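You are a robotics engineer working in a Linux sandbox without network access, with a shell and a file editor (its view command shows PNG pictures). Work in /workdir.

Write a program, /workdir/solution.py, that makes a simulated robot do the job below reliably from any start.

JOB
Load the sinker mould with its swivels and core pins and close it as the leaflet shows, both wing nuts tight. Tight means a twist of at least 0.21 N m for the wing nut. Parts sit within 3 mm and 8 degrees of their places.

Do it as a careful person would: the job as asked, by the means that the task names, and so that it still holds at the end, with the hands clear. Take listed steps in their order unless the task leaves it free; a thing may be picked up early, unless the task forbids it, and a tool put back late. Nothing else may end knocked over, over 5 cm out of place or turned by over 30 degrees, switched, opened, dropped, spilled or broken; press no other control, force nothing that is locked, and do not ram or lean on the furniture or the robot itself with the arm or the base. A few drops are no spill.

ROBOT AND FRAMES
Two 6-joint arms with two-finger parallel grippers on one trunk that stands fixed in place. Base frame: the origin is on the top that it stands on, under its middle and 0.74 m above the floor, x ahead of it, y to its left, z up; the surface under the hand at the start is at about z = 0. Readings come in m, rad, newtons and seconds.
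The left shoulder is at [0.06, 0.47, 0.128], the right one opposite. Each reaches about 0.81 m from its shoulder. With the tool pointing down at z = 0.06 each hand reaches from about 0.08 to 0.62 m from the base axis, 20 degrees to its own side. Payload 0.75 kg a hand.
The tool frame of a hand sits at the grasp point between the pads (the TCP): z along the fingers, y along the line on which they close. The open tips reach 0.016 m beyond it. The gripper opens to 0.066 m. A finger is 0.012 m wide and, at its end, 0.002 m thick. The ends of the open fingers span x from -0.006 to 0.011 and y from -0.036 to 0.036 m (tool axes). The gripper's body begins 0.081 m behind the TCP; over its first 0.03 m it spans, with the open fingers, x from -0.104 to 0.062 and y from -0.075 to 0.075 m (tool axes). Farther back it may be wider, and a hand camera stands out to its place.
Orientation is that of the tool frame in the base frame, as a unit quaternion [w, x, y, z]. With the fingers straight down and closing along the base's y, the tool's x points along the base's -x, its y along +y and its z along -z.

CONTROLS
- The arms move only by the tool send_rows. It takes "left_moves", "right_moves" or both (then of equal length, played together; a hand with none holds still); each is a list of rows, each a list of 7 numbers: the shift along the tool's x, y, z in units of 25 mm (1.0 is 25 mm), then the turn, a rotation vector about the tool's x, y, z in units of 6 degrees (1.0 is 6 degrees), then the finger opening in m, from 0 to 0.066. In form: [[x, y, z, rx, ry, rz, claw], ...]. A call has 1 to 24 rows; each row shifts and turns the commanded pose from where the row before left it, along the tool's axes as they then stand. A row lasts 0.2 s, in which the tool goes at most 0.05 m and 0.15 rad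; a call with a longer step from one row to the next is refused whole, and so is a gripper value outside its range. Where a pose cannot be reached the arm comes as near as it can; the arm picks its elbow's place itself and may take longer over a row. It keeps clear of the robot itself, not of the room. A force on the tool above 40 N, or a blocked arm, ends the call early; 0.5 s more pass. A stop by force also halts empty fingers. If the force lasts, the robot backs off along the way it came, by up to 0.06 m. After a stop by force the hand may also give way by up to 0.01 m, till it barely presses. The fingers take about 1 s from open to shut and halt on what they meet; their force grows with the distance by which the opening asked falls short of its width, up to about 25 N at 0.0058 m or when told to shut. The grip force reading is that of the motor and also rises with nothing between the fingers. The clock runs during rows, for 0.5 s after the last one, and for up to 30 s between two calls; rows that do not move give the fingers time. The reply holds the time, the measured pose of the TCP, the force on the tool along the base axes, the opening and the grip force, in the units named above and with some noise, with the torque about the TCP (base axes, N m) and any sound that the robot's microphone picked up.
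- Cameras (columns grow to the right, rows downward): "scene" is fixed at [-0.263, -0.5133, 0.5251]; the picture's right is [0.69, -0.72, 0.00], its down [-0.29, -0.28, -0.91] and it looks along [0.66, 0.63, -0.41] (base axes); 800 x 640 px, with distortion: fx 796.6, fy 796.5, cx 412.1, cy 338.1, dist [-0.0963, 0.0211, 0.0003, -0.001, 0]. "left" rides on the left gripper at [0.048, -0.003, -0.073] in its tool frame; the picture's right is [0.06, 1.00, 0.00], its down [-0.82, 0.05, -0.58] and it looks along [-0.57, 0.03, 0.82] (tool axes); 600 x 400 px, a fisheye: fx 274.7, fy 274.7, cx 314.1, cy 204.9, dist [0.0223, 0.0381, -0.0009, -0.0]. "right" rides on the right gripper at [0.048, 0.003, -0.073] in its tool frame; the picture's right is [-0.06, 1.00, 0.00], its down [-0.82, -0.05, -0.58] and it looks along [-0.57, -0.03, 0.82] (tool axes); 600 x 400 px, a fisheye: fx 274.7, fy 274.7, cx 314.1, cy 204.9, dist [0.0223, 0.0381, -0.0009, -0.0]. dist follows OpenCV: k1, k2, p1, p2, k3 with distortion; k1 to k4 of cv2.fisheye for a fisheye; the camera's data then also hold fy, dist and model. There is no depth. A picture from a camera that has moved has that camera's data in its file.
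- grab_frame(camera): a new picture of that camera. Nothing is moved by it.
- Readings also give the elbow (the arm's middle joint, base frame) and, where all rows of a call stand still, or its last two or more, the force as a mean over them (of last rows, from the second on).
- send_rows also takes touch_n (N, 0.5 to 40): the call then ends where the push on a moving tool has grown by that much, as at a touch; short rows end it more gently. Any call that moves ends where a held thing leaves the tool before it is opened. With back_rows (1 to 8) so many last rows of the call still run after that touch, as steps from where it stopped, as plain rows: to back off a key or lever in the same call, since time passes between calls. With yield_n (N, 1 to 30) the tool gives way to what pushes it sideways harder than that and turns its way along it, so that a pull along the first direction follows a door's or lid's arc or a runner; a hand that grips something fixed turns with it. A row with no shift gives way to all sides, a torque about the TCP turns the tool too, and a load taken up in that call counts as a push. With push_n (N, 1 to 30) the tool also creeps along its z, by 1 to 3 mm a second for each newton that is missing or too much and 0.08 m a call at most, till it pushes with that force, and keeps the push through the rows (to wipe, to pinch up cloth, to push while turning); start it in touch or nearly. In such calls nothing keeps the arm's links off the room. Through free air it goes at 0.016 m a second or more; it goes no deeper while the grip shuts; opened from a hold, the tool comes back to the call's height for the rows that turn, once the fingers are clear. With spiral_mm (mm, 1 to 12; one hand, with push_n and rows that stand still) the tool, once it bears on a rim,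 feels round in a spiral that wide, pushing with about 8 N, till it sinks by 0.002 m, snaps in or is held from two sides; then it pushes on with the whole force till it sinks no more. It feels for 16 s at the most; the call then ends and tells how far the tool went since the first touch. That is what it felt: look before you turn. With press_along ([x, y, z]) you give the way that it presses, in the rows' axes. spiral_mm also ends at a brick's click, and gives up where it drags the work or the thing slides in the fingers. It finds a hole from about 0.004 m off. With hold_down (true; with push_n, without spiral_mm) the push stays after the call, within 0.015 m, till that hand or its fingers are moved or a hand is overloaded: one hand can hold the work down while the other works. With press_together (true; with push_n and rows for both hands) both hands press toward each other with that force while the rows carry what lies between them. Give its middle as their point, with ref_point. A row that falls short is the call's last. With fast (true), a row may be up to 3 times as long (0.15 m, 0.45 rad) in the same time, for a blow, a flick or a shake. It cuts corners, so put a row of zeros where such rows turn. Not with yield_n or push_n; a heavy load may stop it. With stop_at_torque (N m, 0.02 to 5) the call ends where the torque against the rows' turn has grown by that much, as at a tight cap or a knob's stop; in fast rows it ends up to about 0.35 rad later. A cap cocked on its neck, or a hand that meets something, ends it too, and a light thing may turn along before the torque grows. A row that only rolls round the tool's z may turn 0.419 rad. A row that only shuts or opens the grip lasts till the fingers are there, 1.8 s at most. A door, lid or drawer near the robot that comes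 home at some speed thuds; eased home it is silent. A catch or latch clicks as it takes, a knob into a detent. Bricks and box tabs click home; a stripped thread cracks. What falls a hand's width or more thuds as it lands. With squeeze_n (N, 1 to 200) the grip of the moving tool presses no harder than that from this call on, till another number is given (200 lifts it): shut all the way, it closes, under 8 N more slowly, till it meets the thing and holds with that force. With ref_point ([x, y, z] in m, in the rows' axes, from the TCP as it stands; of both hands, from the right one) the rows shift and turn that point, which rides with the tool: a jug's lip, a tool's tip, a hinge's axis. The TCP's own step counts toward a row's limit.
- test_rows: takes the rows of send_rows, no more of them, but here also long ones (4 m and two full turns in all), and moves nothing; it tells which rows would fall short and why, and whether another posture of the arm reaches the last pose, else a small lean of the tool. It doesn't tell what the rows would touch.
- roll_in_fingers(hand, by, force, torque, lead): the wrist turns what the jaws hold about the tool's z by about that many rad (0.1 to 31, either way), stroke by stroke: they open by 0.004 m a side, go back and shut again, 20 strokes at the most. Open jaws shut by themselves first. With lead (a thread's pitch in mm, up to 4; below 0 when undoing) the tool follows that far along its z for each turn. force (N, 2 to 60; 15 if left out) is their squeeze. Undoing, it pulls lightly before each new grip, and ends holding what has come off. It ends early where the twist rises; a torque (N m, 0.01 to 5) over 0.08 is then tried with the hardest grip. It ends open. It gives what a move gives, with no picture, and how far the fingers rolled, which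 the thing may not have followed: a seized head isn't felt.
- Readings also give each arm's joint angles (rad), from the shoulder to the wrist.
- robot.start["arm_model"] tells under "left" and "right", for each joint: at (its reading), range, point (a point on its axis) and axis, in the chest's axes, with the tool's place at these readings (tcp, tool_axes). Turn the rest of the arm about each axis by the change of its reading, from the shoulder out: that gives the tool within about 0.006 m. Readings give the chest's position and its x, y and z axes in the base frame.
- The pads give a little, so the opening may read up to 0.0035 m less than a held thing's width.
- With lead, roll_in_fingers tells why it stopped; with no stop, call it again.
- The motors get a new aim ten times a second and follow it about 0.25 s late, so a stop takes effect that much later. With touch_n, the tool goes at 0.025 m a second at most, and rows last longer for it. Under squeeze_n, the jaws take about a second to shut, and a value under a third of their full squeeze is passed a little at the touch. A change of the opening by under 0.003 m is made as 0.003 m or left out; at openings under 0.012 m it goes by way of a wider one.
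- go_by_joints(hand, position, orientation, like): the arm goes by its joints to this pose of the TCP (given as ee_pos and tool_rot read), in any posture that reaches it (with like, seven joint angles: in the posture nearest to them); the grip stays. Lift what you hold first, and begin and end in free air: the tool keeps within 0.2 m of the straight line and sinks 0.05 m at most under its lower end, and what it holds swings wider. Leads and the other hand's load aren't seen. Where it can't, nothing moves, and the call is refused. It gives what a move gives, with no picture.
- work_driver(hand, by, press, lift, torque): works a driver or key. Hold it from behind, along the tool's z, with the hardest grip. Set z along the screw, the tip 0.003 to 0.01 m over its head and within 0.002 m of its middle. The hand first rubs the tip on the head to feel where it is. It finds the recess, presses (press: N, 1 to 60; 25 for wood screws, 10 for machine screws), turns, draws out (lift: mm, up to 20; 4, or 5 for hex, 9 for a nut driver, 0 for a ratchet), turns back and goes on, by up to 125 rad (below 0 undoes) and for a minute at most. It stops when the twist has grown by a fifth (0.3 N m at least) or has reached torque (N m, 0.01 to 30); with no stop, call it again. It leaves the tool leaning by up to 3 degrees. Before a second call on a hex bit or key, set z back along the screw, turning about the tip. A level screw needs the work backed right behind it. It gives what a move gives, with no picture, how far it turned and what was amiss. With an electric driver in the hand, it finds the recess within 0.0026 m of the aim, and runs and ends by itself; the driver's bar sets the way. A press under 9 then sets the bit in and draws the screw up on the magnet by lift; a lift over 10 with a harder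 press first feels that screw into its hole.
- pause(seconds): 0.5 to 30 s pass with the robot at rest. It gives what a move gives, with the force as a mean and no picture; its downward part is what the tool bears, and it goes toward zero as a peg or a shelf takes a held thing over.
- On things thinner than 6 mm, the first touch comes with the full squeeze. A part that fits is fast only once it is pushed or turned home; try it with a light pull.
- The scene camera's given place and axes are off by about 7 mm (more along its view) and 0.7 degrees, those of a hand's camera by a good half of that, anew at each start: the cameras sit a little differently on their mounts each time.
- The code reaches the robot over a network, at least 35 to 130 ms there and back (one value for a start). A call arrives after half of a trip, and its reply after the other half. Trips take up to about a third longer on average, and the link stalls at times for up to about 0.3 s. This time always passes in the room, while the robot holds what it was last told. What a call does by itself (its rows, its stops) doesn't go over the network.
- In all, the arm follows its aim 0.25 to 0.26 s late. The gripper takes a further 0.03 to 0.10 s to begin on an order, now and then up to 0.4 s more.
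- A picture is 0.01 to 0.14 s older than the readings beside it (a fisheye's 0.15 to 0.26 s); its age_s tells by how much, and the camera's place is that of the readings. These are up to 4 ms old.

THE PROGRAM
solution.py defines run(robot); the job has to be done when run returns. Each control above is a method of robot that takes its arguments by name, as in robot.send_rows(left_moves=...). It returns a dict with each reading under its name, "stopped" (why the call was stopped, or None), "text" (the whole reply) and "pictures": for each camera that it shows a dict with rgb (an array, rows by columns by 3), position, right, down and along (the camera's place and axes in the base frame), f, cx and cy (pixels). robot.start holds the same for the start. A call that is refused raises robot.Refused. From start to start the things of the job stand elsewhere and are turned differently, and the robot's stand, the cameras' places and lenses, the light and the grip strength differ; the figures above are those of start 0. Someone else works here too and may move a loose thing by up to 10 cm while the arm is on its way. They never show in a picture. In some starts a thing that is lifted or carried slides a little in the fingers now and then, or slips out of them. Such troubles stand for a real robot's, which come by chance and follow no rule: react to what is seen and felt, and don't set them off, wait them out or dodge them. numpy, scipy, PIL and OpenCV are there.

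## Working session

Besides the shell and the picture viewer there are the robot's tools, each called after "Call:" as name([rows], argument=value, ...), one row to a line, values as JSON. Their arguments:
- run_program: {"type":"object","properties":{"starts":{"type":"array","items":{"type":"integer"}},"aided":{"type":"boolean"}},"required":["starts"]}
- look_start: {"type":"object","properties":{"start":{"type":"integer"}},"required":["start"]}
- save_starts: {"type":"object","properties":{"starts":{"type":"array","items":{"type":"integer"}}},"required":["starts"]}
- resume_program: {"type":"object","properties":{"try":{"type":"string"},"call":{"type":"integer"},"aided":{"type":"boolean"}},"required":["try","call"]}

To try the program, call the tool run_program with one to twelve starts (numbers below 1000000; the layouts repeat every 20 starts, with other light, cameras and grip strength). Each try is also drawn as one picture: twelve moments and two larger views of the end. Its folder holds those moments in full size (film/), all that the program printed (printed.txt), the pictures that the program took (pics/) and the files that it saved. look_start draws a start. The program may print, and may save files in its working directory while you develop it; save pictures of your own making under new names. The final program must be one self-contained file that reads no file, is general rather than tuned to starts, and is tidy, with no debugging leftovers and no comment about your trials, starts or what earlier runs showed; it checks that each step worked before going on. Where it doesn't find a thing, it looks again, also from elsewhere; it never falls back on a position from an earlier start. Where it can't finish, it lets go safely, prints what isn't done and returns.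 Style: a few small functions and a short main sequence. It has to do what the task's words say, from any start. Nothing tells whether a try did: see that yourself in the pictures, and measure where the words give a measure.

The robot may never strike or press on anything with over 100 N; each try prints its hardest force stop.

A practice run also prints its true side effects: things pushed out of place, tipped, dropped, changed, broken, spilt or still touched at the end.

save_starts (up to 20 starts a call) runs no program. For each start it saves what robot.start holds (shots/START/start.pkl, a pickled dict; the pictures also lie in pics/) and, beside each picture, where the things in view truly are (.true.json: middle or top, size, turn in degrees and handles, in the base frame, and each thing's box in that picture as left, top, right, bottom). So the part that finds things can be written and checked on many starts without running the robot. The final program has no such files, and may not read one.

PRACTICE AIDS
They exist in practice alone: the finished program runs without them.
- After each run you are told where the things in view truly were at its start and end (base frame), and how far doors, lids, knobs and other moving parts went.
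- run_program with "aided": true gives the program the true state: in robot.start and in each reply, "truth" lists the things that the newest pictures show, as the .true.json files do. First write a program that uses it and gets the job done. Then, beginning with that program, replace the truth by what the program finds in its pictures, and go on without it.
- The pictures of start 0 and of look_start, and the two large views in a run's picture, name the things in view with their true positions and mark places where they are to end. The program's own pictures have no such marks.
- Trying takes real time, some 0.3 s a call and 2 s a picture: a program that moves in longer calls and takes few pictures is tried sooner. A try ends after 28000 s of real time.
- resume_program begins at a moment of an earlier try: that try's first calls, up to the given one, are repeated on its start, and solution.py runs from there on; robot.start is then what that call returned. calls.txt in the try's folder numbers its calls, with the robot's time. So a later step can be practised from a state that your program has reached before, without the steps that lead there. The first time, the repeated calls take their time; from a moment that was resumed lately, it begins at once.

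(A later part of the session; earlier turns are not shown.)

```bash
cd /workdir && cat src/30_vision.py src/35_terrain.py src/40_kinematics.py src/45_gauge.py
```

```text
# -------------------------------------------------------------------- vision

CHANNELS = np.array([[0.33, 0.9, -0.6], [0.34, 0, 1.2], [0.33, -0.9, -0.6]], np.float32)


class Picture:
    """One camera picture with its lens, prepared for finding edges."""

    def __init__(self, shot):
        self.rgb = np.asarray(shot["rgb"], np.uint8)
        self.size = np.array(self.rgb.shape[1::-1])
        self.focal = np.array([shot["f"], shot.get("fy", shot["f"])])
        self.centre = np.array([shot["cx"], shot["cy"]]) - 0.5
        self.dist = np.asarray(shot.get("dist", np.zeros(5)), float)
        self.fisheye = shot.get("model") == "fisheye"
        axes = Rotation.from_matrix(np.c_[shot["right"], shot["down"], shot["along"]]).as_matrix()
        self.told = pose(1000 * np.asarray(shot["position"]), axes)
        self.camera = self.told
        self.screens = []
        column, row = np.meshgrid(*map(np.arange, self.size))
        off_axis = np.hypot((column - self.centre[0]) / self.focal[0], (row - self.centre[1]) / self.focal[1])
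        self.frame = np.pad((off_axis < 1.08)[6:-6, 6:-6], 6).astype(np.uint8)
        self.clear = self.frame
        self.light = cv2.GaussianBlur(self.rgb.mean(2, dtype=np.float32), (0, 0), 3) + 12
        self.gradients = {}

    def to_pixels(self, points):
        """Pixels of points that are given in the camera's own frame."""
        if self.fisheye:
            r = np.hypot(points[..., 0], points[..., 1]) + 1e-9
            a = np.arctan2(r, points[..., 2])
            scale = a * np.polyval(np.r_[self.dist[3::-1], 1], a * a) / r
        else:
            depth = np.maximum(points[..., 2], 1e-3)
            r2 = np.minimum((points[..., 0] ** 2 + points[..., 1] ** 2) / depth ** 2, 2)
            scale = (1 + r2 * (self.dist[0] + r2 * self.dist[1])) / depth
        return points[..., :2] * scale[..., None] * self.focal + self.centre

    def project(self, points):
        return self.to_pixels(apply(inv(self.camera), points))

    def rays(self, pixels):
        """Directions, in the frame that the camera is placed in, of the rays through pixels."""
        lens = np.array([[self.focal[0], 0, self.centre[0]], [0, self.focal[1], self.centre[1]], [0, 0, 1]])
        flat = np.asarray(pixels, float).reshape(-1, 1, 2)
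        flat = (cv2.fisheye.undistortPoints(flat, lens, self.dist[:4]) if self.fisheye
                else cv2.undistortPoints(flat, lens, self.dist))[:, 0]
        return unit(np.c_[flat, np.ones(len(flat))]) @ self.camera[:3, :3].T

    def on_level(self, pixels, z):
        rays, eye = self.rays(pixels), self.camera[:3, 3]
        return eye + rays * (z - eye[2]) / rays[:, 2:]

    def cover(self, things, grown=3):
        """The pixels that the (shape, pose) pairs in things take up."""
        mask = np.zeros_like(self.frame)
        for shape, T in things:
            for skin in shape.skins:
                local = apply(inv(self.camera) @ T, skin)
                local = local[local[:, 2] > 0.15 * np.hypot(local[:, 0], local[:, 1])]
                if len(local) > 2:
                    cv2.fillConvexPoly(mask, cv2.convexHull(self.to_pixels(local).round().astype(np.int32)), 1)
        return cv2.dilate(mask, np.ones((2 * grown + 1,) * 2, np.uint8))

    def screen(self, things):
        """Notes what rides with the camera and blocks its view."""
        self.screens = [(shape, inv(self.camera) @ T) for shape, T in things]
        self.clear = self.frame & ~self.cover(things)

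    def gradient(self, blur):
        """Gradients along columns and rows of the brightness and of two colour channels."""
        if blur not in self.gradients:
            mixed = cv2.GaussianBlur(self.rgb.astype(np.float32) @ CHANNELS, (0, 0), blur)
            mixed[..., 1:] = cv2.GaussianBlur(mixed[..., 1:], (0, 0), 0.6)
            self.gradients[blur] = [cv2.Sobel(mixed, -1, *d, scale=np.hypot(blur, 1) / 8) for d in ((1, 0), (0, 1))]
        return self.gradients[blur]

    def contrast(self, pixels, normals, blur, lit_at=None):
        """How clearly an edge with these normals runs through these pixels, from 0 to 1."""
        gx, gy = (sample(g, pixels) for g in self.gradient(blur))
        nx, ny = normals[..., :1], normals[..., 1:]
        over = np.linalg.norm(gx * nx + gy * ny, axis=-1)
        along = np.linalg.norm(gy * nx - gx * ny, axis=-1)
        light = sample(self.light, pixels if lit_at is None else lit_at)
        strength = np.maximum((over - 0.7 * along) / light - 0.008, 0)
        return strength / (strength + 0.05)


def sample(image, pixels):
    if pixels.size == 0:
        return np.zeros(pixels.shape[:-1] + image.shape[2:], image.dtype)
    spots = pixels.reshape(-1, pixels.shape[-2], 2).astype(np.float32)
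    values = cv2.remap(image, spots, None, cv2.INTER_LINEAR, borderMode=cv2.BORDER_REPLICATE)
    return values.reshape(pixels.shape[:-1] + image.shape[2:])


def visible_edges(picture, things, others=(), mask=None):
    """Edge points and tangents of the (shape, pose) pairs in things that show within mask, past the others."""
    eye, points, tangents = picture.camera[:3, 3], [], []
    for shape, T in things:
        p, t = shape.edges(apply(inv(T), eye))
        points.append(apply(T, p))
        tangents.append(t @ T[:3, :3].T)
    points, tangents = np.vstack(points), np.vstack(tangents)
    pixels = picture.project(points)
    side_on = np.abs((unit(points - eye) * tangents).sum(1)) < 0.97
    keep = np.flatnonzero((sample(picture.clear if mask is None else mask, pixels) > 0) & side_on)
    for group, grown in ((others, 0.3), (things, -0.15)):
        for shape, T in group:
            keep = keep[~shape.hides(apply(inv(T), eye), apply(inv(T), points[keep]), grown)]
    heading = picture.project(points[keep] + 0.1 * tangents[keep]) - pixels[keep]
    cells = np.c_[pixels[keep] // 3, np.arctan2(heading[:, 1], heading[:, 0]) % np.pi // 0.8]
    keep = keep[np.unique(cells, axis=0, return_index=True)[1]]
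    return points[keep], tangents[keep]


def image_edges(picture, points, tangents):
    """Pixels and unit normals of edge points that are given in the camera's frame."""
    pixels = picture.to_pixels(points)
    heading = unit(picture.to_pixels(points + 0.1 * tangents) - pixels)
    return pixels, heading[..., ::-1] * (-1, 1)


def edge_score(picture, points, tangents, motions, blur, mask):
    """Mean contrast under the edge points for each of several motions of them."""
    scores = []
    for chunk in np.array_split(inv(picture.camera) @ np.asarray(motions), len(motions) // 200 + 1):
        turned = chunk[:, :3, :3].transpose(0, 2, 1)
        pixels, normals = image_edges(picture, points @ turned + chunk[:, None, :3, 3], tangents @ turned)
        scores.append((picture.contrast(pixels, normals, blur) * sample(mask, pixels)).mean(1))
    return np.concatenate(scores)


def edge_offsets(picture, pixels, normals, reach):
    """For each edge point the offset along its normal to the likeliest edge, and its contrast."""
    steps = np.arange(-np.ceil(reach) - 1, np.ceil(reach) + 1.1, 0.5)
    profile = picture.contrast(pixels[:, None] + steps[:, None] * normals[:, None], normals[:, None],
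                               0.7 if reach < 4 else 1.2, pixels[:, None])
    before, here, after = profile[:, :-2], profile[:, 1:-1], profile[:, 2:]
    peaks = np.where((here >= before) & (here > after), here, 0)
    best = (peaks * np.exp(-(steps[1:-1] / reach) ** 2)).argmax(1)[:, None]
    wide = np.pad(profile, ((0, 0), (1, 1)), mode="edge")
    b, h, a = (np.take_along_axis(wide, best + k, 1)[:, 0] for k in (0, 2, 4))
    fine = np.clip((b - a) / np.minimum(2 * (b - 2 * h + a), -1e-6), -0.5, 0.5)
    return steps[best[:, 0] + 1] + fine, np.take_along_axis(peaks, best, 1)[:, 0]


def edge_equations(picture, points, tangents, frame, reach):
    """Normal equations for the twist, taken in frame, that lays the points on the picture's edges.

    Also gives the share of the points that lie on an edge, in the direction where it is least.
    """
    if len(points) == 0:
        return np.zeros((6, 6)), np.zeros(6), 0.0
    to_camera = inv(picture.camera)
    local = apply(to_camera, points)
    pixels, normals = image_edges(picture, local, tangents @ to_camera[:3, :3].T)
    offsets, strength = edge_offsets(picture, pixels, normals, reach)
    weights = strength * np.clip(1 - (offsets / (1.2 * reach)) ** 2, 0, 1) ** 2 / max(1.0, reach / 1.5) ** 2
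    axes = (to_camera @ frame)[:3, :3]
    slope = np.stack([((picture.to_pixels(local + 0.01 * a) - pixels) * normals).sum(1) / 0.01 for a in axes.T], 1)
    J = np.c_[slope, np.cross(apply(inv(frame), points), slope)]
    matched = normals[(strength > 0.2) & (np.abs(offsets) < 1.2)]
    shares = np.linalg.eigvals(np.linalg.solve(normals.T @ normals + np.eye(2), matched.T @ matched)).real
    return (J.T * weights) @ J, (J.T * weights) @ offsets, shares.min()


def fit_edges(views, start, sigma, reaches=(6, 4, 3, 2, 1.5, 1.5), prior=None):
    """Refines the pose of a thing on its edges.

    views lists (picture, points, tangents) with the edges in the thing's frame; sigma gives how far
    (mm along and degrees about the thing's axes) it may be from prior. Returns the pose, the share
    of the points that lie on an edge, and the pose's information matrix.
    """
    T, prior = start, start if prior is None else prior
    stiffness = np.diag(1 / np.r_[sigma[:3], np.radians(sigma[3:])] ** 2)
    for reach in reaches:
        H, g, matched = stiffness.copy(), stiffness @ untwist(inv(T) @ prior), 0
        for picture, points, tangents in views:
            dH, dg, share = edge_equations(picture, apply(T, points), tangents @ T[:3, :3].T, T, reach)
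            H, g, matched = H + dH, g + dg, matched + share * len(points)
        T = T @ twist(np.linalg.solve(H, g))
    return T, matched / max(1, sum(len(view[1]) for view in views)), H


# ------------------------------------------------------------------- terrain

class Terrain:
    """A height map of the table, one cell to the mm, and copies of it grown by several margins."""

    CORNER, CELLS = np.array([-460, -760]), (860, 1520)
    MARGINS = (0, 1, 2, 4, 7, 12, 20)

    def __init__(self, things):
        heights = np.zeros(self.CELLS, np.float32)
        for shape, T in things:
            for (planes, _, _), skin in zip(shape.hulls, shape.skins):
                self.raise_to(heights, planes @ inv(T), apply(T, skin))
        self.heights = heights
        self.grown = np.array([cv2.dilate(heights, np.ones((2 * m + 1,) * 2, np.uint8)) + m for m in self.MARGINS])

    def raise_to(self, heights, planes, skin):
        low, high = self.cell(skin.min(0)), self.cell(skin.max(0)) + 1
        cells = np.stack(np.meshgrid(*map(np.arange, low, high), indexing="ij"), -1) + self.CORNER
        room = 0.2 - cells @ planes[:, :2].T - planes[:, 3]
        slope = np.where(np.abs(planes[:, 2]) < 1e-4, 1e-4, planes[:, 2])
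        top, bottom = (room / slope)[..., slope > 0].min(-1), (room / slope)[..., slope < 0].max(-1)
        window = heights[low[0]:high[0], low[1]:high[1]]
        np.maximum(window, np.where(top > bottom, top - 0.2, 0), out=window)

    def cell(self, points):
        return np.clip(np.rint(points[..., :2] - self.CORNER).astype(int), 0, np.subtract(self.CELLS, 1))

    def height(self, points):
        return self.heights[tuple(np.moveaxis(self.cell(points), -1, 0))]

    def is_bare(self, points):
        """Whether nothing stands on the board under or near these points."""
        i, j = self.cell(points).T
        return self.grown[5, i, j].max() < BOARD_TOP + self.MARGINS[5] + 1 and self.heights[i, j].min() > 1

    def crowding(self, points, levels):
        """How deep the points reach into the margins of these levels, at worst, for each set of points."""
        i, j = np.moveaxis(self.cell(points), -1, 0)
        return np.maximum(self.grown[np.minimum(levels, len(self.MARGINS) - 1), i, j] - points[..., 2], 0).max(-1)


def hand_points(opening):
    """Points on the hand's outside in the tool's frame, and the level of margin that each needs."""
    points, levels = [], []
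    for back, level in ((0, 0), (2, 0), (5, 0), (9, 1), (14, 1), (20, 2), (28, 2), (37, 2), (48, 3), (60, 3), (75, 3)):
        xs = np.linspace(-1.1 - 0.37 * min(back, 75), min(8.3 + 0.21 * back, 22), 4 + back // 8)
        for y in np.linspace(0.1 * back, 2 + 0.46 * back, 2 + back // 14):
            points += [(x, side * (y + opening / 2), TIP_Z - back) for x in xs for side in SIDES]
        levels += [level] * (len(points) - len(levels))
    points += [(x, y, -81) for x in np.linspace(-40, 62, 9) for y in np.linspace(-75, 75, 12)]
    points += [(x, y, -86) for x in np.linspace(-104, -50, 5) for y in np.linspace(-40, 40, 7)]
    points += [(x, y, -115) for x in (-104, -20, 62) for y in (-45, 0, 45)]
    points += [(45 * np.cos(a), 45 * np.sin(a), z) for a in np.arange(8) * np.pi / 4 for z in (-150, -200, -230)]
    return np.array(points), np.array(levels + [3] * (len(points) - len(levels)))


# ---------------------------------------------------------------- kinematics
# Joints: waist, shoulder, elbow, forearm roll, wrist pitch, wrist roll. Poses are taken from the shoulder.

UPPER_ARM, FOREARM, HAND, REACH = np.array([59.55, 0, 300]), 300.0, 199.75, 603.5
TOOL_AXES = np.array([[0.0, 0, 1], [0, 1, 0], [-1, 0, 0]])
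LIMITS = np.array([(-3.0, 3.0), (-0.45, 1.19), (-1.18, 1.45), (-2.3, 2.3), (0.25, 2.15), (-3.0, 3.0)])


def rotations(axis, angles):
    return Rotation.from_rotvec(np.reshape(angles, (-1, 1)) * axis).as_matrix().reshape(np.shape(angles) + (3, 3))


def linkage(joints):
    """The elbow, the wrist and the tool's pose for one or many sets of joint angles."""
    q = np.moveaxis(np.asarray(joints, float), -1, 0)
    R = rotations(Z, q[0]) @ rotations(Y, q[1])
    elbow = R @ UPPER_ARM
    R = R @ rotations(Y, q[2])
    wrist = elbow + FOREARM * R[..., 0]
    R = R @ rotations(X, q[3]) @ rotations(Y, q[4]) @ rotations(X, q[5]) @ TOOL_AXES
    T = np.zeros(R.shape[:-2] + (4, 4))
    T[..., :3, :3], T[..., :3, 3], T[..., 3, 3] = R, wrist + HAND * R[..., 2], 1
    return elbow, wrist, T


def forward(joints):
    return linkage(joints)[2]


def backward(T):
    """Joint angles for one or many tool poses; beyond reach they give the elbow just past its limit."""
    wrist = T[..., :3, 3] - HAND * T[..., :3, 2]
    d, upper = np.linalg.norm(wrist, axis=-1), np.linalg.norm(UPPER_ARM)
    waist, rise = np.arctan2(wrist[..., 1], wrist[..., 0]), np.arcsin(wrist[..., 2] / d)
    d = np.minimum(d, REACH)
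    at_shoulder, at_wrist = (np.arccos(np.clip((a * a + d * d - b * b) / (2 * a * d), -1, 1))
                             for a, b in ((upper, FOREARM), (FOREARM, upper)))
    shoulder, dip = np.arctan2(UPPER_ARM[2], UPPER_ARM[0]) - rise - at_shoulder, at_wrist - rise
    W = np.swapaxes(rotations(Z, waist) @ rotations(Y, dip), -1, -2) @ T[..., :3, :3] @ TOOL_AXES.T
    return np.stack([waist, shoulder, dip - shoulder, np.arctan2(W[..., 1, 0], -W[..., 2, 0]),
                     np.arccos(np.clip(W[..., 0, 0], -1, 1)), np.arctan2(W[..., 0, 1], W[..., 0, 2])], -1)


def slack(joints):
    """How far, in rad, the joint that is nearest to its limit stays from it."""
    return np.minimum(joints - LIMITS[:, 0], LIMITS[:, 1] - joints).min(-1)


def jacobian(joints):
    """The tool's twist, in its own frame, for each joint's turn."""
    back = inv(forward(joints))
    return np.array([untwist(back @ T) for T in forward(joints + 1e-5 * np.eye(6))]).T / 1e-5


def moments(joints, load):
    """What gravity does to each joint (N m), with a load in N at the fingers."""
    elbow, wrist, T = linkage(joints)
    tool, outward = T[:3, 3], np.array([np.cos(joints[0]), np.sin(joints[0]), 0])
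    masses = ((elbow / 2, 7.0), ((elbow + wrist) / 2, 8.0), (wrist + 0.4 * (tool - wrist), 8.0), (tool, load))
    pitch = np.cross(Z, outward)
    along = unit(wrist - elbow)
    axes = (pitch, pitch, along, unit(np.cross(along, T[:3, 2])))
    torques = [sum(np.cross(at - pivot, -weight * Z) @ axis for at, weight in masses[first:])
               for pivot, axis, first in zip((0, elbow, wrist, wrist), axes, (0, 1, 2, 2))]
    return np.r_[0, torques, 0] / 1000


# --------------------------------------------------------------- calibration

MOUNTS = {"left": twist((47.8, -2.9, -73.5, -0.4901, -0.4613, 1.4605)),
          "right": twist((47.7, 2.9, -73.9, -0.4695, -0.4980, 1.5752))}


def find_mount(side, pictures, openings):
    """Where the camera sits on the hand, from the edges of the fingers at several openings."""
    views = []
    for picture, opening in zip(pictures, openings):
        picture.camera, fingers = MOUNTS[side], fingers_at(np.eye(4), opening)
        views.append((picture, np.vstack([apply(T, s.points) for s, T in fingers]),
                      np.vstack([s.tangents for s, _ in fingers])))
    motions = np.array([shift(x, y, z) for x in np.arange(-12, 12.1, 1.5) for y in np.arange(-9, 9.1, 1.5)
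                        for z in range(-14, 15, 2)])
    scores = sum(edge_score(*view, motions, 2.5, view[0].frame) for view in views)
    T, share, _ = fit_edges(views, motions[scores.argmax()], (4, 3, 4, 0.25, 0.25, 0.25), prior=np.eye(4))
    return inv(T) @ MOUNTS[side], share


class Gauge:
    """A Kalman filter for where an arm stands in the board's frame and what its joint readings lack."""

    SPREAD = np.r_[12, 12, 5, 0.006, 0.006, 0.02, 0.005, 0.02, 0.02, 0.04, 0.04, 0.04]
    DRIFT = np.r_[0.5, 0.5, 0.5, np.full(3, 5e-4), np.full(6, 1.5e-3)]

    def __init__(self, stand, mount):
        self.stand, self.mount, self.offsets = stand, mount, np.zeros(6)
        self.covariance = np.diag(self.SPREAD ** 2)
        self.last = None

    def camera(self, reading, change=np.zeros(12)):
        return self.stand @ twist(change[:6]) @ forward(reading + self.offsets + change[6:]) @ self.mount

    def slopes(self, reading, change=np.zeros(12)):
        """The camera's twist, in its own frame, for a change in each entry of the state."""
        back = inv(self.camera(reading, change))
        return np.array([untwist(back @ self.camera(reading, change + d)) for d in 1e-5 * np.eye(12)]).T / 1e-5

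    def loosen(self, amount):
        self.covariance = self.covariance + amount * np.diag(self.DRIFT ** 2)

    def guesses(self, picture, reading, things):
        """Changes of the state that are worth refining: the best of a grid over its doubt."""
        picture.camera = self.camera(reading)
        points, tangents = visible_edges(picture, things)
        if len(points) < 20:
            return []
        chosen = np.random.default_rng(0).permutation(len(points))[:300]
        points, tangents = points[chosen], tangents[chosen]
        root, slopes = np.linalg.cholesky(self.covariance), self.slopes(reading)
        local = apply(inv(picture.camera), points)
        flows = [(picture.to_pixels(apply(twist(0.01 * v), local)) - picture.to_pixels(local)).ravel() / 0.01
                 for v in (slopes @ root).T]
        directions, spreads, _ = np.linalg.svd(np.array(flows) / np.sqrt(len(points)), full_matrices=False)
        counts = np.minimum(np.floor(2.6 * spreads[:4] / 5), (50, 12, 4, 2)).astype(int)
        grid = np.stack(np.meshgrid(*[np.arange(-n, n + 1) * 5.0 for n in counts]), -1).reshape(-1, 4)
        grid = grid[np.linalg.norm(grid / spreads[:4], axis=1) < 3.3]
        changes = (grid / spreads[:4]) @ (root @ directions[:, :4]).T
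        motions = picture.camera @ twists(-changes @ slopes.T) @ inv(picture.camera)
        scores, best = edge_score(picture, points, tangents, motions, 2.5, picture.clear), []
        while len(best) < 3 and scores.max() > 0:
            best.append(scores.argmax())
            scores[np.linalg.norm(grid - grid[best[-1]], axis=1) < 9] = 0
        return list(changes[best])

    def refine(self, picture, reading, things, change, rounds):
        stiffness = np.linalg.inv(self.covariance)
        for reaches in rounds:
            picture.camera = self.camera(reading, change)
            points, tangents = visible_edges(picture, things)
            slopes = self.slopes(reading, change)
            for reach in reaches:
                picture.camera = self.camera(reading, change)
                H, g, share = edge_equations(picture, points, tangents, picture.camera, reach)
                H = stiffness + slopes.T @ H @ slopes
                change = change + np.linalg.solve(H, -slopes.T @ g - stiffness @ change)
        return share, change, H

    def match(self, picture, reading, things):
        """The share of edges that the best fit explains, its change of state and its information."""
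        fits = [self.refine(picture, reading, things, change, ((8, 6, 5, 4), (4, 3, 3, 2, 2, 1.5, 1.5)))
                for change in self.guesses(picture, reading, things)]
        return max(fits, key=lambda fit: fit[0], default=(0, np.zeros(12), None))

    def update(self, picture, reading, things, needed=0.45):
        """Places the picture's camera by the things that it shows, and learns from that."""
        self.loosen(0.05 + (0 if self.last is None else min(np.linalg.norm(reading - self.last), 1.5)))
        self.last = reading
        share, change, H = self.match(picture, reading, things)
        if share >= needed:
            self.stand, self.offsets = self.stand @ twist(change[:6]), self.offsets + change[6:]
            self.covariance = np.linalg.inv(H)
        picture.camera = self.camera(reading)
        return share
```

```bash
cd /workdir && cat src/50_arm.py src/55_route.py src/60_cell.py
```

```text
# ----------------------------------------------------------------------- arm

OPEN = 66.0
PAD = np.array([PAD_X, 0, TIP_Z - 4])
SAG = np.array([0, 3.1, 2.3, 6, 6, 0]) / 1000       # rad that each joint gives to one N m
DRAG = np.array([3.5, 1.6, 7, 0, 0, 2]) / 1000      # rad that it trails its aim by; the shoulder, to one N m


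class Trouble(Exception):
    """A step did not work out as planned."""


class Arm:
    """Drives one arm in the board's frame, making up for its joints' sag and offsets."""

    def __init__(self, robot, side):
        self.robot, self.side = robot, side
        start = robot.start
        self.shoulder = shift(*1000 * np.add(start["chest position"], start["arm_model"][side]["point"][1]))
        self.gauge = Gauge(self.shoulder, MOUNTS[side])
        self.aim, self.asked = None, OPEN
        self.part, self.held, self.span = None, None, 0.0
        self.read(start)

    def read(self, reply):
        axes = Rotation.from_quat(np.roll(reply[self.side + "_tool_rot"], -1)).as_matrix()
        self.reading = backward(inv(self.shoulder) @ pose(1000 * np.array(reply[self.side + "_ee_pos"]), axes))
        self.opening = 1000 * reply[self.side + "_opening"]
        self.reply = reply

    @property
    def joints(self):
        return self.reading + self.gauge.offsets

    @property
    def tool(self):
        return self.gauge.stand @ forward(self.joints)

    @property
    def holds(self):
        return self.part is not None and self.opening > max(self.span - 5, self.span / 2)

    def joints_for(self, tool):
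        return backward(inv(self.gauge.stand) @ tool)

    def aim_for(self, joints):
        return joints - self.gauge.offsets - SAG * moments(joints, self.part.kind.weight if self.part else 0)

    def take_over(self):
        """Sets the motors' aim afresh, to where the arm is."""
        self.aim = self.aim_for(self.joints)
        T = self.shoulder @ forward(self.aim)
        self.read(self.robot.go_by_joints(hand=self.side, position=(T[:3, 3] / 1000).tolist(),
                                          orientation=np.roll(Rotation.from_matrix(T[:3, :3]).as_quat(), 1).tolist()))

    def send(self, aims, **options):
        """Plays joint aims, a row for each."""
        poses = forward(np.vstack([self.aim, aims]))
        steps = [untwist(inv(A) @ B) for A, B in zip(poses, poses[1:])]
        rows = [np.r_[s[:3] / 25, np.degrees(s[3:]) / 6, self.asked / 1000].round(6).tolist() for s in steps]
        for first in range(0, len(rows), 24):
            self.read(self.robot.send_rows(**{self.side + "_moves": rows[first:first + 24]}, **options))
            if self.reply["stopped"]:
                self.take_over()
                raise Trouble(f"the {self.side} arm was stopped")
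        self.aim = aims[-1]

    def swing(self, corners, pace=1.0):
        """Runs along straight lines in joint space through corners, easing in and out."""
        corners = [self.aim] + [self.aim_for(corner) for corner in corners]
        line = np.vstack([np.linspace(a, b, 8, False) for a, b in zip(corners, corners[1:])] + corners[-1:])
        poses = forward(line)
        steps = np.array([difference(A, B) for A, B in zip(poses, poses[1:])]) / (38, 7.5)
        rows = np.r_[0, np.cumsum(steps.max(1) + 1e-6)]
        n = int(rows[-1] / pace) + 4
        speed = np.minimum(np.minimum(np.arange(1, n + 1), np.arange(n, 0, -1)), 4)
        along = np.cumsum(speed) / speed.sum() * rows[-1]
        self.send(np.array([np.interp(along, rows, column) for column in line.T]).T)

    def glide(self, tool, pace=0.15):
        """Goes to tool along a straight line, each joint leaning on its friction."""
        start = self.tool
        way = untwist(inv(start) @ tool)
        n = 1 + int(np.linalg.norm(way[:3]) / 15)
        corners = self.joints_for(start @ twists(np.outer(np.arange(n + 1) / n, way)))
        if slack(corners).min() < -0.03 or np.abs(np.diff(corners, axis=0)).max() > 1:
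            raise Trouble(f"a place is out of the {self.side} arm's reach")
        drag = DRAG * (1, moments(self.joints, 0)[1], 1, 1, 1, 1)
        self.swing(corners + drag * np.clip((corners[-1] - corners[0]) / 0.01, -1, 1), pace)

    def miss(self, tool, point):
        """The way from where a point of the tool is to where it would be at tool."""
        return apply(tool, point) - apply(self.tool, point)

    def sink(self, tool, point, stride=2.0):
        """Lowers a point of the tool to its place at tool, steering on the way; tells whether nothing held it up."""
        idle = 0.0
        while idle < 4:
            miss = self.miss(tool, point)
            if miss[2] > -0.5:
                return True
            step = min(-miss[2], max(stride, -0.4 * miss[2]))
            sideways = unit(miss[:2]) * np.clip(0.8 * np.hypot(*miss[:2]) - 0.15, 0, 2.5)
            yaw = untwist(tool @ inv(self.tool))[5]
            change = twist(np.r_[sideways, -step, 0, 0, 0.7 * np.clip(yaw, -0.03, 0.03)])
            aim = self.gauge.stand @ forward(self.aim)
            pivot = pose(apply(aim, point))
            goal = backward(inv(self.gauge.stand) @ pivot @ change @ inv(pivot) @ aim)
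            self.send(np.linspace(self.aim, goal, 2 + int(step / 3.5))[1:])
            gained = self.miss(tool, point)[2] - miss[2]
            idle = idle + max(step, 1) if gained < 0.3 * step else 0
        return False

    def run_in(self, tool, point, within):
        """Brings a point of the tool down to within so many mm of its place at tool, backing off to try again."""
        for attempt in range(6):
            if attempt:
                self.glide(shift(z=11) @ tool, 0.3)
            self.glide(shift(z=5.5) @ tool)
            self.sink(tool, point)
            if np.hypot(*self.miss(tool, point)[:2]) < within * (1 + attempt / 8):
                return
        raise Trouble(f"the {self.side} hand does not get to its place")

    def grip(self, opening):
        self.asked = float(np.clip(opening, 0, OPEN))
        self.send([self.aim])

    def lift(self, height):
        self.glide(shift(z=height) @ self.tool)

    def picture(self):
        return Picture(self.robot.grab_frame(camera=self.side)["pictures"][self.side])


# ------------------------------------------------------------------ planning

def strain(arm, tools, opening, terrain, rise=15):
    """How awkward each of these tool poses is; infinite where the arm cannot come down to it from rise mm above."""
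    shape, tools = tools.shape[:-2], tools.reshape(-1, 4, 4)
    cost, (local, levels) = np.full(len(tools), np.inf), hand_points(opening)
    downward = np.flatnonzero(tools[:, 2, 2] < -0.3)
    for some in np.array_split(downward, len(downward) // 2000 + 1) if len(downward) else []:
        q = arm.joints_for(shift(z=rise) @ tools[some])
        room = np.minimum(slack(q), slack(arm.joints_for(tools[some])))
        some, q, room = some[room > 0], q[room > 0], room[room > 0]
        points = local @ tools[some, :3, :3].transpose(0, 2, 1) + tools[some, None, :3, 3]
        free = terrain.crowding(points, levels) == 0
        some, q, room, points = some[free], q[free], room[free], points[free]
        near, fair = (terrain.crowding(points, levels + k) for k in (1, 2))
        tilt = np.arccos(np.minimum(-tools[some, 2, 2], 1))
        cost[some] = (0.6 * np.minimum(near, 2) + 0.1 * np.minimum(fair, 3) + 1.5 * tilt ** 2
                      + 6 * np.maximum(0.3 - room, 0) + 2 * np.maximum(-0.5 - q[:, 2], 0)
                      + 0.3 * q[:, 3] ** 2 + 0.03 * q[:, 5] ** 2)
    return cost.reshape(shape)


class Route:
    """The easiest way of a part to its goal, by way of free spots on the board if that helps."""

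    SPOTS = [shift(x, y, BOARD_TOP) for x in (-115, -75) for y in range(-100, 101, 50)]

    def __init__(self, arms, part, terrain):
        self.arms, self.kind, self.terrain = arms, part.kind, terrain
        kind, outline = part.kind, np.vstack(part.kind.shape.skins)
        stops = [(part.goal, part.goal)] + [
            (spot @ A, spot @ B) for spot in self.SPOTS for A, B in kind.setdowns or [kind.rests[:1] * 2]
            if terrain.is_bare(apply(spot @ B, outline))]
        self.ends, self.rests = np.array(stops).transpose(1, 0, 2, 3)
        self.to_go = np.r_[0, np.full(len(stops) - 1, np.inf)]
        self.falls = np.array([difference(*stop)[1] for stop in stops]) / 50
        takes = [self.strains(arm, self.rests, kind.grasps, 7).min(1) for arm in arms]
        self.puts = [self.put_strains(arm, kind.grasps).min(1) for arm in arms]
        for _ in range(4):
            onward = [(take + onward).min(1) for take, onward in zip(takes, self.onward())]
            self.to_go[1:] = (1 + self.falls + np.min(onward, axis=0))[1:]

    def strains(self, arm, poses, grasps, room, rise=15):
        """The strain for each pose, each way that the part looks alike there, and each grasp."""
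        tools = poses[:, None, None] @ np.array(self.kind.alike)[:, None] @ np.array(grasps)
        return strain(arm, tools, self.kind.width + room, self.terrain, rise)

    def put_strains(self, arm, grasps):
        costs = self.strains(arm, self.ends, grasps, 4)
        costs[0] = self.strains(arm, self.ends[:1], grasps, 4, self.kind.entry + 10)[0]
        costs[0, :, [angle(G[:3, 2], -Z) > self.kind.lean for G in grasps]] = np.inf
        return costs

    def onward(self):
        """For each arm and grasp, the strain that is still to come once the part is in the hand."""
        return [(puts + self.to_go[:, None]).min(0) for puts in self.puts]

    def first_grasp(self, start):
        """The arm, the like pose, the grasp and its width to begin with from start."""
        costs = np.array([self.strains(arm, start[None], self.kind.grasps, 7)[0] + onward
                          for arm, onward in zip(self.arms, self.onward())])
        if np.isinf(costs.min()):
            return self.any_grasp(start)
        a, k, g = np.unravel_index(costs.argmin(), costs.shape)
        return self.arms[a], start @ self.kind.alike[k], self.kind.grasps[g], self.kind.width

    def any_grasp(self, start):
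        """The like for a part that lies awkwardly: whatever grasp across its middle there is room for."""
        middle, options = apply(start, self.kind.landmark), []
        outline = apply(start, self.kind.shape.edges(apply(inv(start), 1e4 * Z))[0]) - middle
        for heading in turns(Z, 24):
            beside, along = (outline @ heading[:3, :2]).T
            low, high = np.percentile(along[np.abs(beside) < 6], (0, 100))
            closing = heading[:3, 1]
            tools = pinches(middle + closing * (low + high) / 2, closing, 3, (-30, -15, 0, 15, 30), (-20, -10, 0, 10, 20), (1,))
            for arm in self.arms if high - low < OPEN - 12 else []:
                costs = strain(arm, np.array(tools), high - low + 5, self.terrain) + (high - low) / 4
                options.append((costs.min(), arm, inv(start) @ tools[costs.argmin()], high - low))
        cost, arm, grasp, width = min(options, key=lambda option: option[0])
        if np.isinf(cost):
            raise Trouble(f"the {self.kind.name} cannot be reached")
        return arm, start, grasp, width

    def destination(self, arm, to_goal):
        """Where to let go of the part as the hand now holds it, where it will then lie, and whether that is its goal."""
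        costs = self.put_strains(arm, [inv(arm.held)])[..., 0] + np.minimum(self.to_go, 100)[:, None]
        costs[0] += 0 if to_goal else np.inf
        if np.isinf(costs.min()):
            return (self.any_spot(arm),) * 2 + (False,)
        n, k = np.unravel_index(costs.argmin(), costs.shape)
        return self.ends[n] @ self.kind.alike[k], self.rests[n] @ self.kind.alike[k], n == 0

    def any_spot(self, arm):
        """A pose just over the bare board for a part that the hand cannot turn to one of its rests."""
        outline = np.vstack(self.kind.shape.skins)
        lowest = max(apply(arm.held, outline)[:, 2].max(), TIP_Z + 2)
        tools = products(self.SPOTS, [T @ shift(z=lowest + 0.5) @ DOWN for T in turns(Z, 24)])
        costs = strain(arm, np.array(tools), arm.opening + 7, self.terrain)
        costs += [0 if self.terrain.is_bare(apply(tool @ arm.held, outline)) else 100 for tool in tools]
        return tools[costs.argmin()] @ arm.held


# ---------------------------------------------------------------------- cell

SLAB, FITTINGS, LOWER = Shape().box((-150, 150), (-380, 380), (0, BOARD_TOP)), make_fittings(), make_lower()
MAST = Shape().lathe((0, 0, 0), Z, [(0, 55), (500, 55)])


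class Cell:
    """The two arms and what is known of the things on the table."""

    def __init__(self, robot):
        self.arms = [Arm(robot, side) for side in ("left", "right")]
        self.parts = make_parts()
        self.surroundings = make_surroundings()
        self.active = None

    def things(self, without=None):
        """The (shape, pose) pairs of all that stands on the board."""
        carried = [arm.part for arm in self.arms] + [without]
        return [(SLAB, STAY), (FITTINGS, STAY), (LOWER, STAY)] + [
            (part.kind.shape, part.pose) for part in self.parts if part.pose is not None and part not in carried]

    @property
    def obstacles(self):
        return [(self.surroundings, STAY), (MAST, self.arms[0].gauge.stand @ inv(self.arms[0].shoulder))]

    def terrain(self, without=None):
        return Terrain(self.things(without) + self.obstacles)

    def look(self, arm):
        """A picture from the hand's camera, placed in the board's frame."""
        picture = arm.picture()
        picture.camera = arm.gauge.mount
        picture.screen(fingers_at(np.eye(4), arm.opening) + ([(arm.part.kind.shape, arm.held)] if arm.part else []))
        picture.share = arm.gauge.update(picture, arm.reading, self.things())
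        picture.tool, picture.fingers = arm.tool, fingers_at(arm.tool, arm.opening)
        return picture

    def inspect(self, place, distance, count=1):
        """Pictures of a place, taken with the fingertips so far from it, each from another side."""
        terrain, turned = self.terrain(), products(turns(Z, 12), [turn(Y, -a) for a in (0, 15, 30)])
        centred = pose(place) @ np.array(turned) @ DOWN @ shift(0, 0, -distance - TIP_Z)
        tools = np.array([centred @ shift(y=y) for y in ((0,) if count == 1 else (-25, 25))])
        costs = [strain(arm, tools, OPEN, terrain, 0).sum(0) + 0.5 * (arm is not self.active)
                 + 0.2 * (1 + centred[:, 0, 0]) for arm in self.arms]
        a, k = np.unravel_index(np.argmin(costs), np.shape(costs))
        arm, pictures = self.arms[a], []
        for tool in tools[:, k] if np.isfinite(costs[a][k]) else []:
            self.use(arm)
            self.travel(arm, tool, OPEN)
            pictures.append(self.look(arm))
        return pictures

    def get_bearings(self, arm):
        """Finds where the camera sits on the hand and where the board lies."""
        arm.take_over()
        pictures, openings = [], []
        for opening in (14, 36, OPEN):
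            arm.grip(opening)
            arm.send([arm.aim] * 2)
            pictures.append(arm.picture())
            openings.append(arm.opening)
        mount, _ = find_mount(arm.side, pictures, openings)
        picture = pictures[-1]
        picture.camera = mount
        picture.screen(fingers_at(np.eye(4), arm.opening))
        gauges = [Gauge(shift(-360, y) @ arm.shoulder, mount) for y in (-120, -60, 0, 60, 120)]
        for gauge in gauges:
            gauge.covariance[1, 1] = 30 ** 2
        shares = [gauge.update(picture, arm.reading, self.things(), 0) for gauge in gauges]
        arm.gauge = gauges[np.argmax(shares)]
        return max(shares)

    def park(self, arm):
        self.travel(arm, arm.gauge.stand @ shift(340, 0, 90) @ DOWN)

    def use(self, arm):
        """Gets the other arm out of this one's way."""
        if self.active is not arm:
            self.park(self.arms[arm is self.arms[0]])
            self.active = arm

    def travel(self, arm, tool, opening=None):
        """Takes the hand to tool, over whatever is in the way, and sets the fingers as it goes."""
        arm.asked = arm.asked if opening is None else opening
        terrain, (local, levels) = self.terrain(), hand_points(max(arm.opening, arm.asked))
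        levels = np.maximum(levels + 1, 4)
        if arm.part:
            local = np.vstack([local] + [apply(arm.held, skin) for skin in arm.part.kind.shape.skins])
            levels = np.pad(levels, (0, len(local) - len(levels)), constant_values=4)
        end, ways = np.clip(arm.joints_for(tool), *LIMITS.T), []
        for level in (0, 70, 90, 110, 135, 160, 200):
            raised = [shift(z=max(level - T[2, 3], 0)) @ T for T in (arm.tool, tool)]
            corners = [np.clip(arm.joints_for(T), *LIMITS.T) for T in raised] + [end]
            for corner, q in zip(corners, (arm.joints, end)):
                corner[5] = q[5] if abs(corner[5] - q[5]) > 2 else corner[5]
            poses = arm.gauge.stand @ forward(np.linspace(corners[0], corners[1], 60))
            points = local @ poses[:, :3, :3].transpose(0, 2, 1) + poses[:, None, :3, 3]
            ways.append((terrain.crowding(points, levels).max(), level, corners))
            if ways[-1][0] == 0:
                break
        arm.swing(min(ways, key=lambda way: way[:2])[2], 0.6 if arm.part else 0.9)
```

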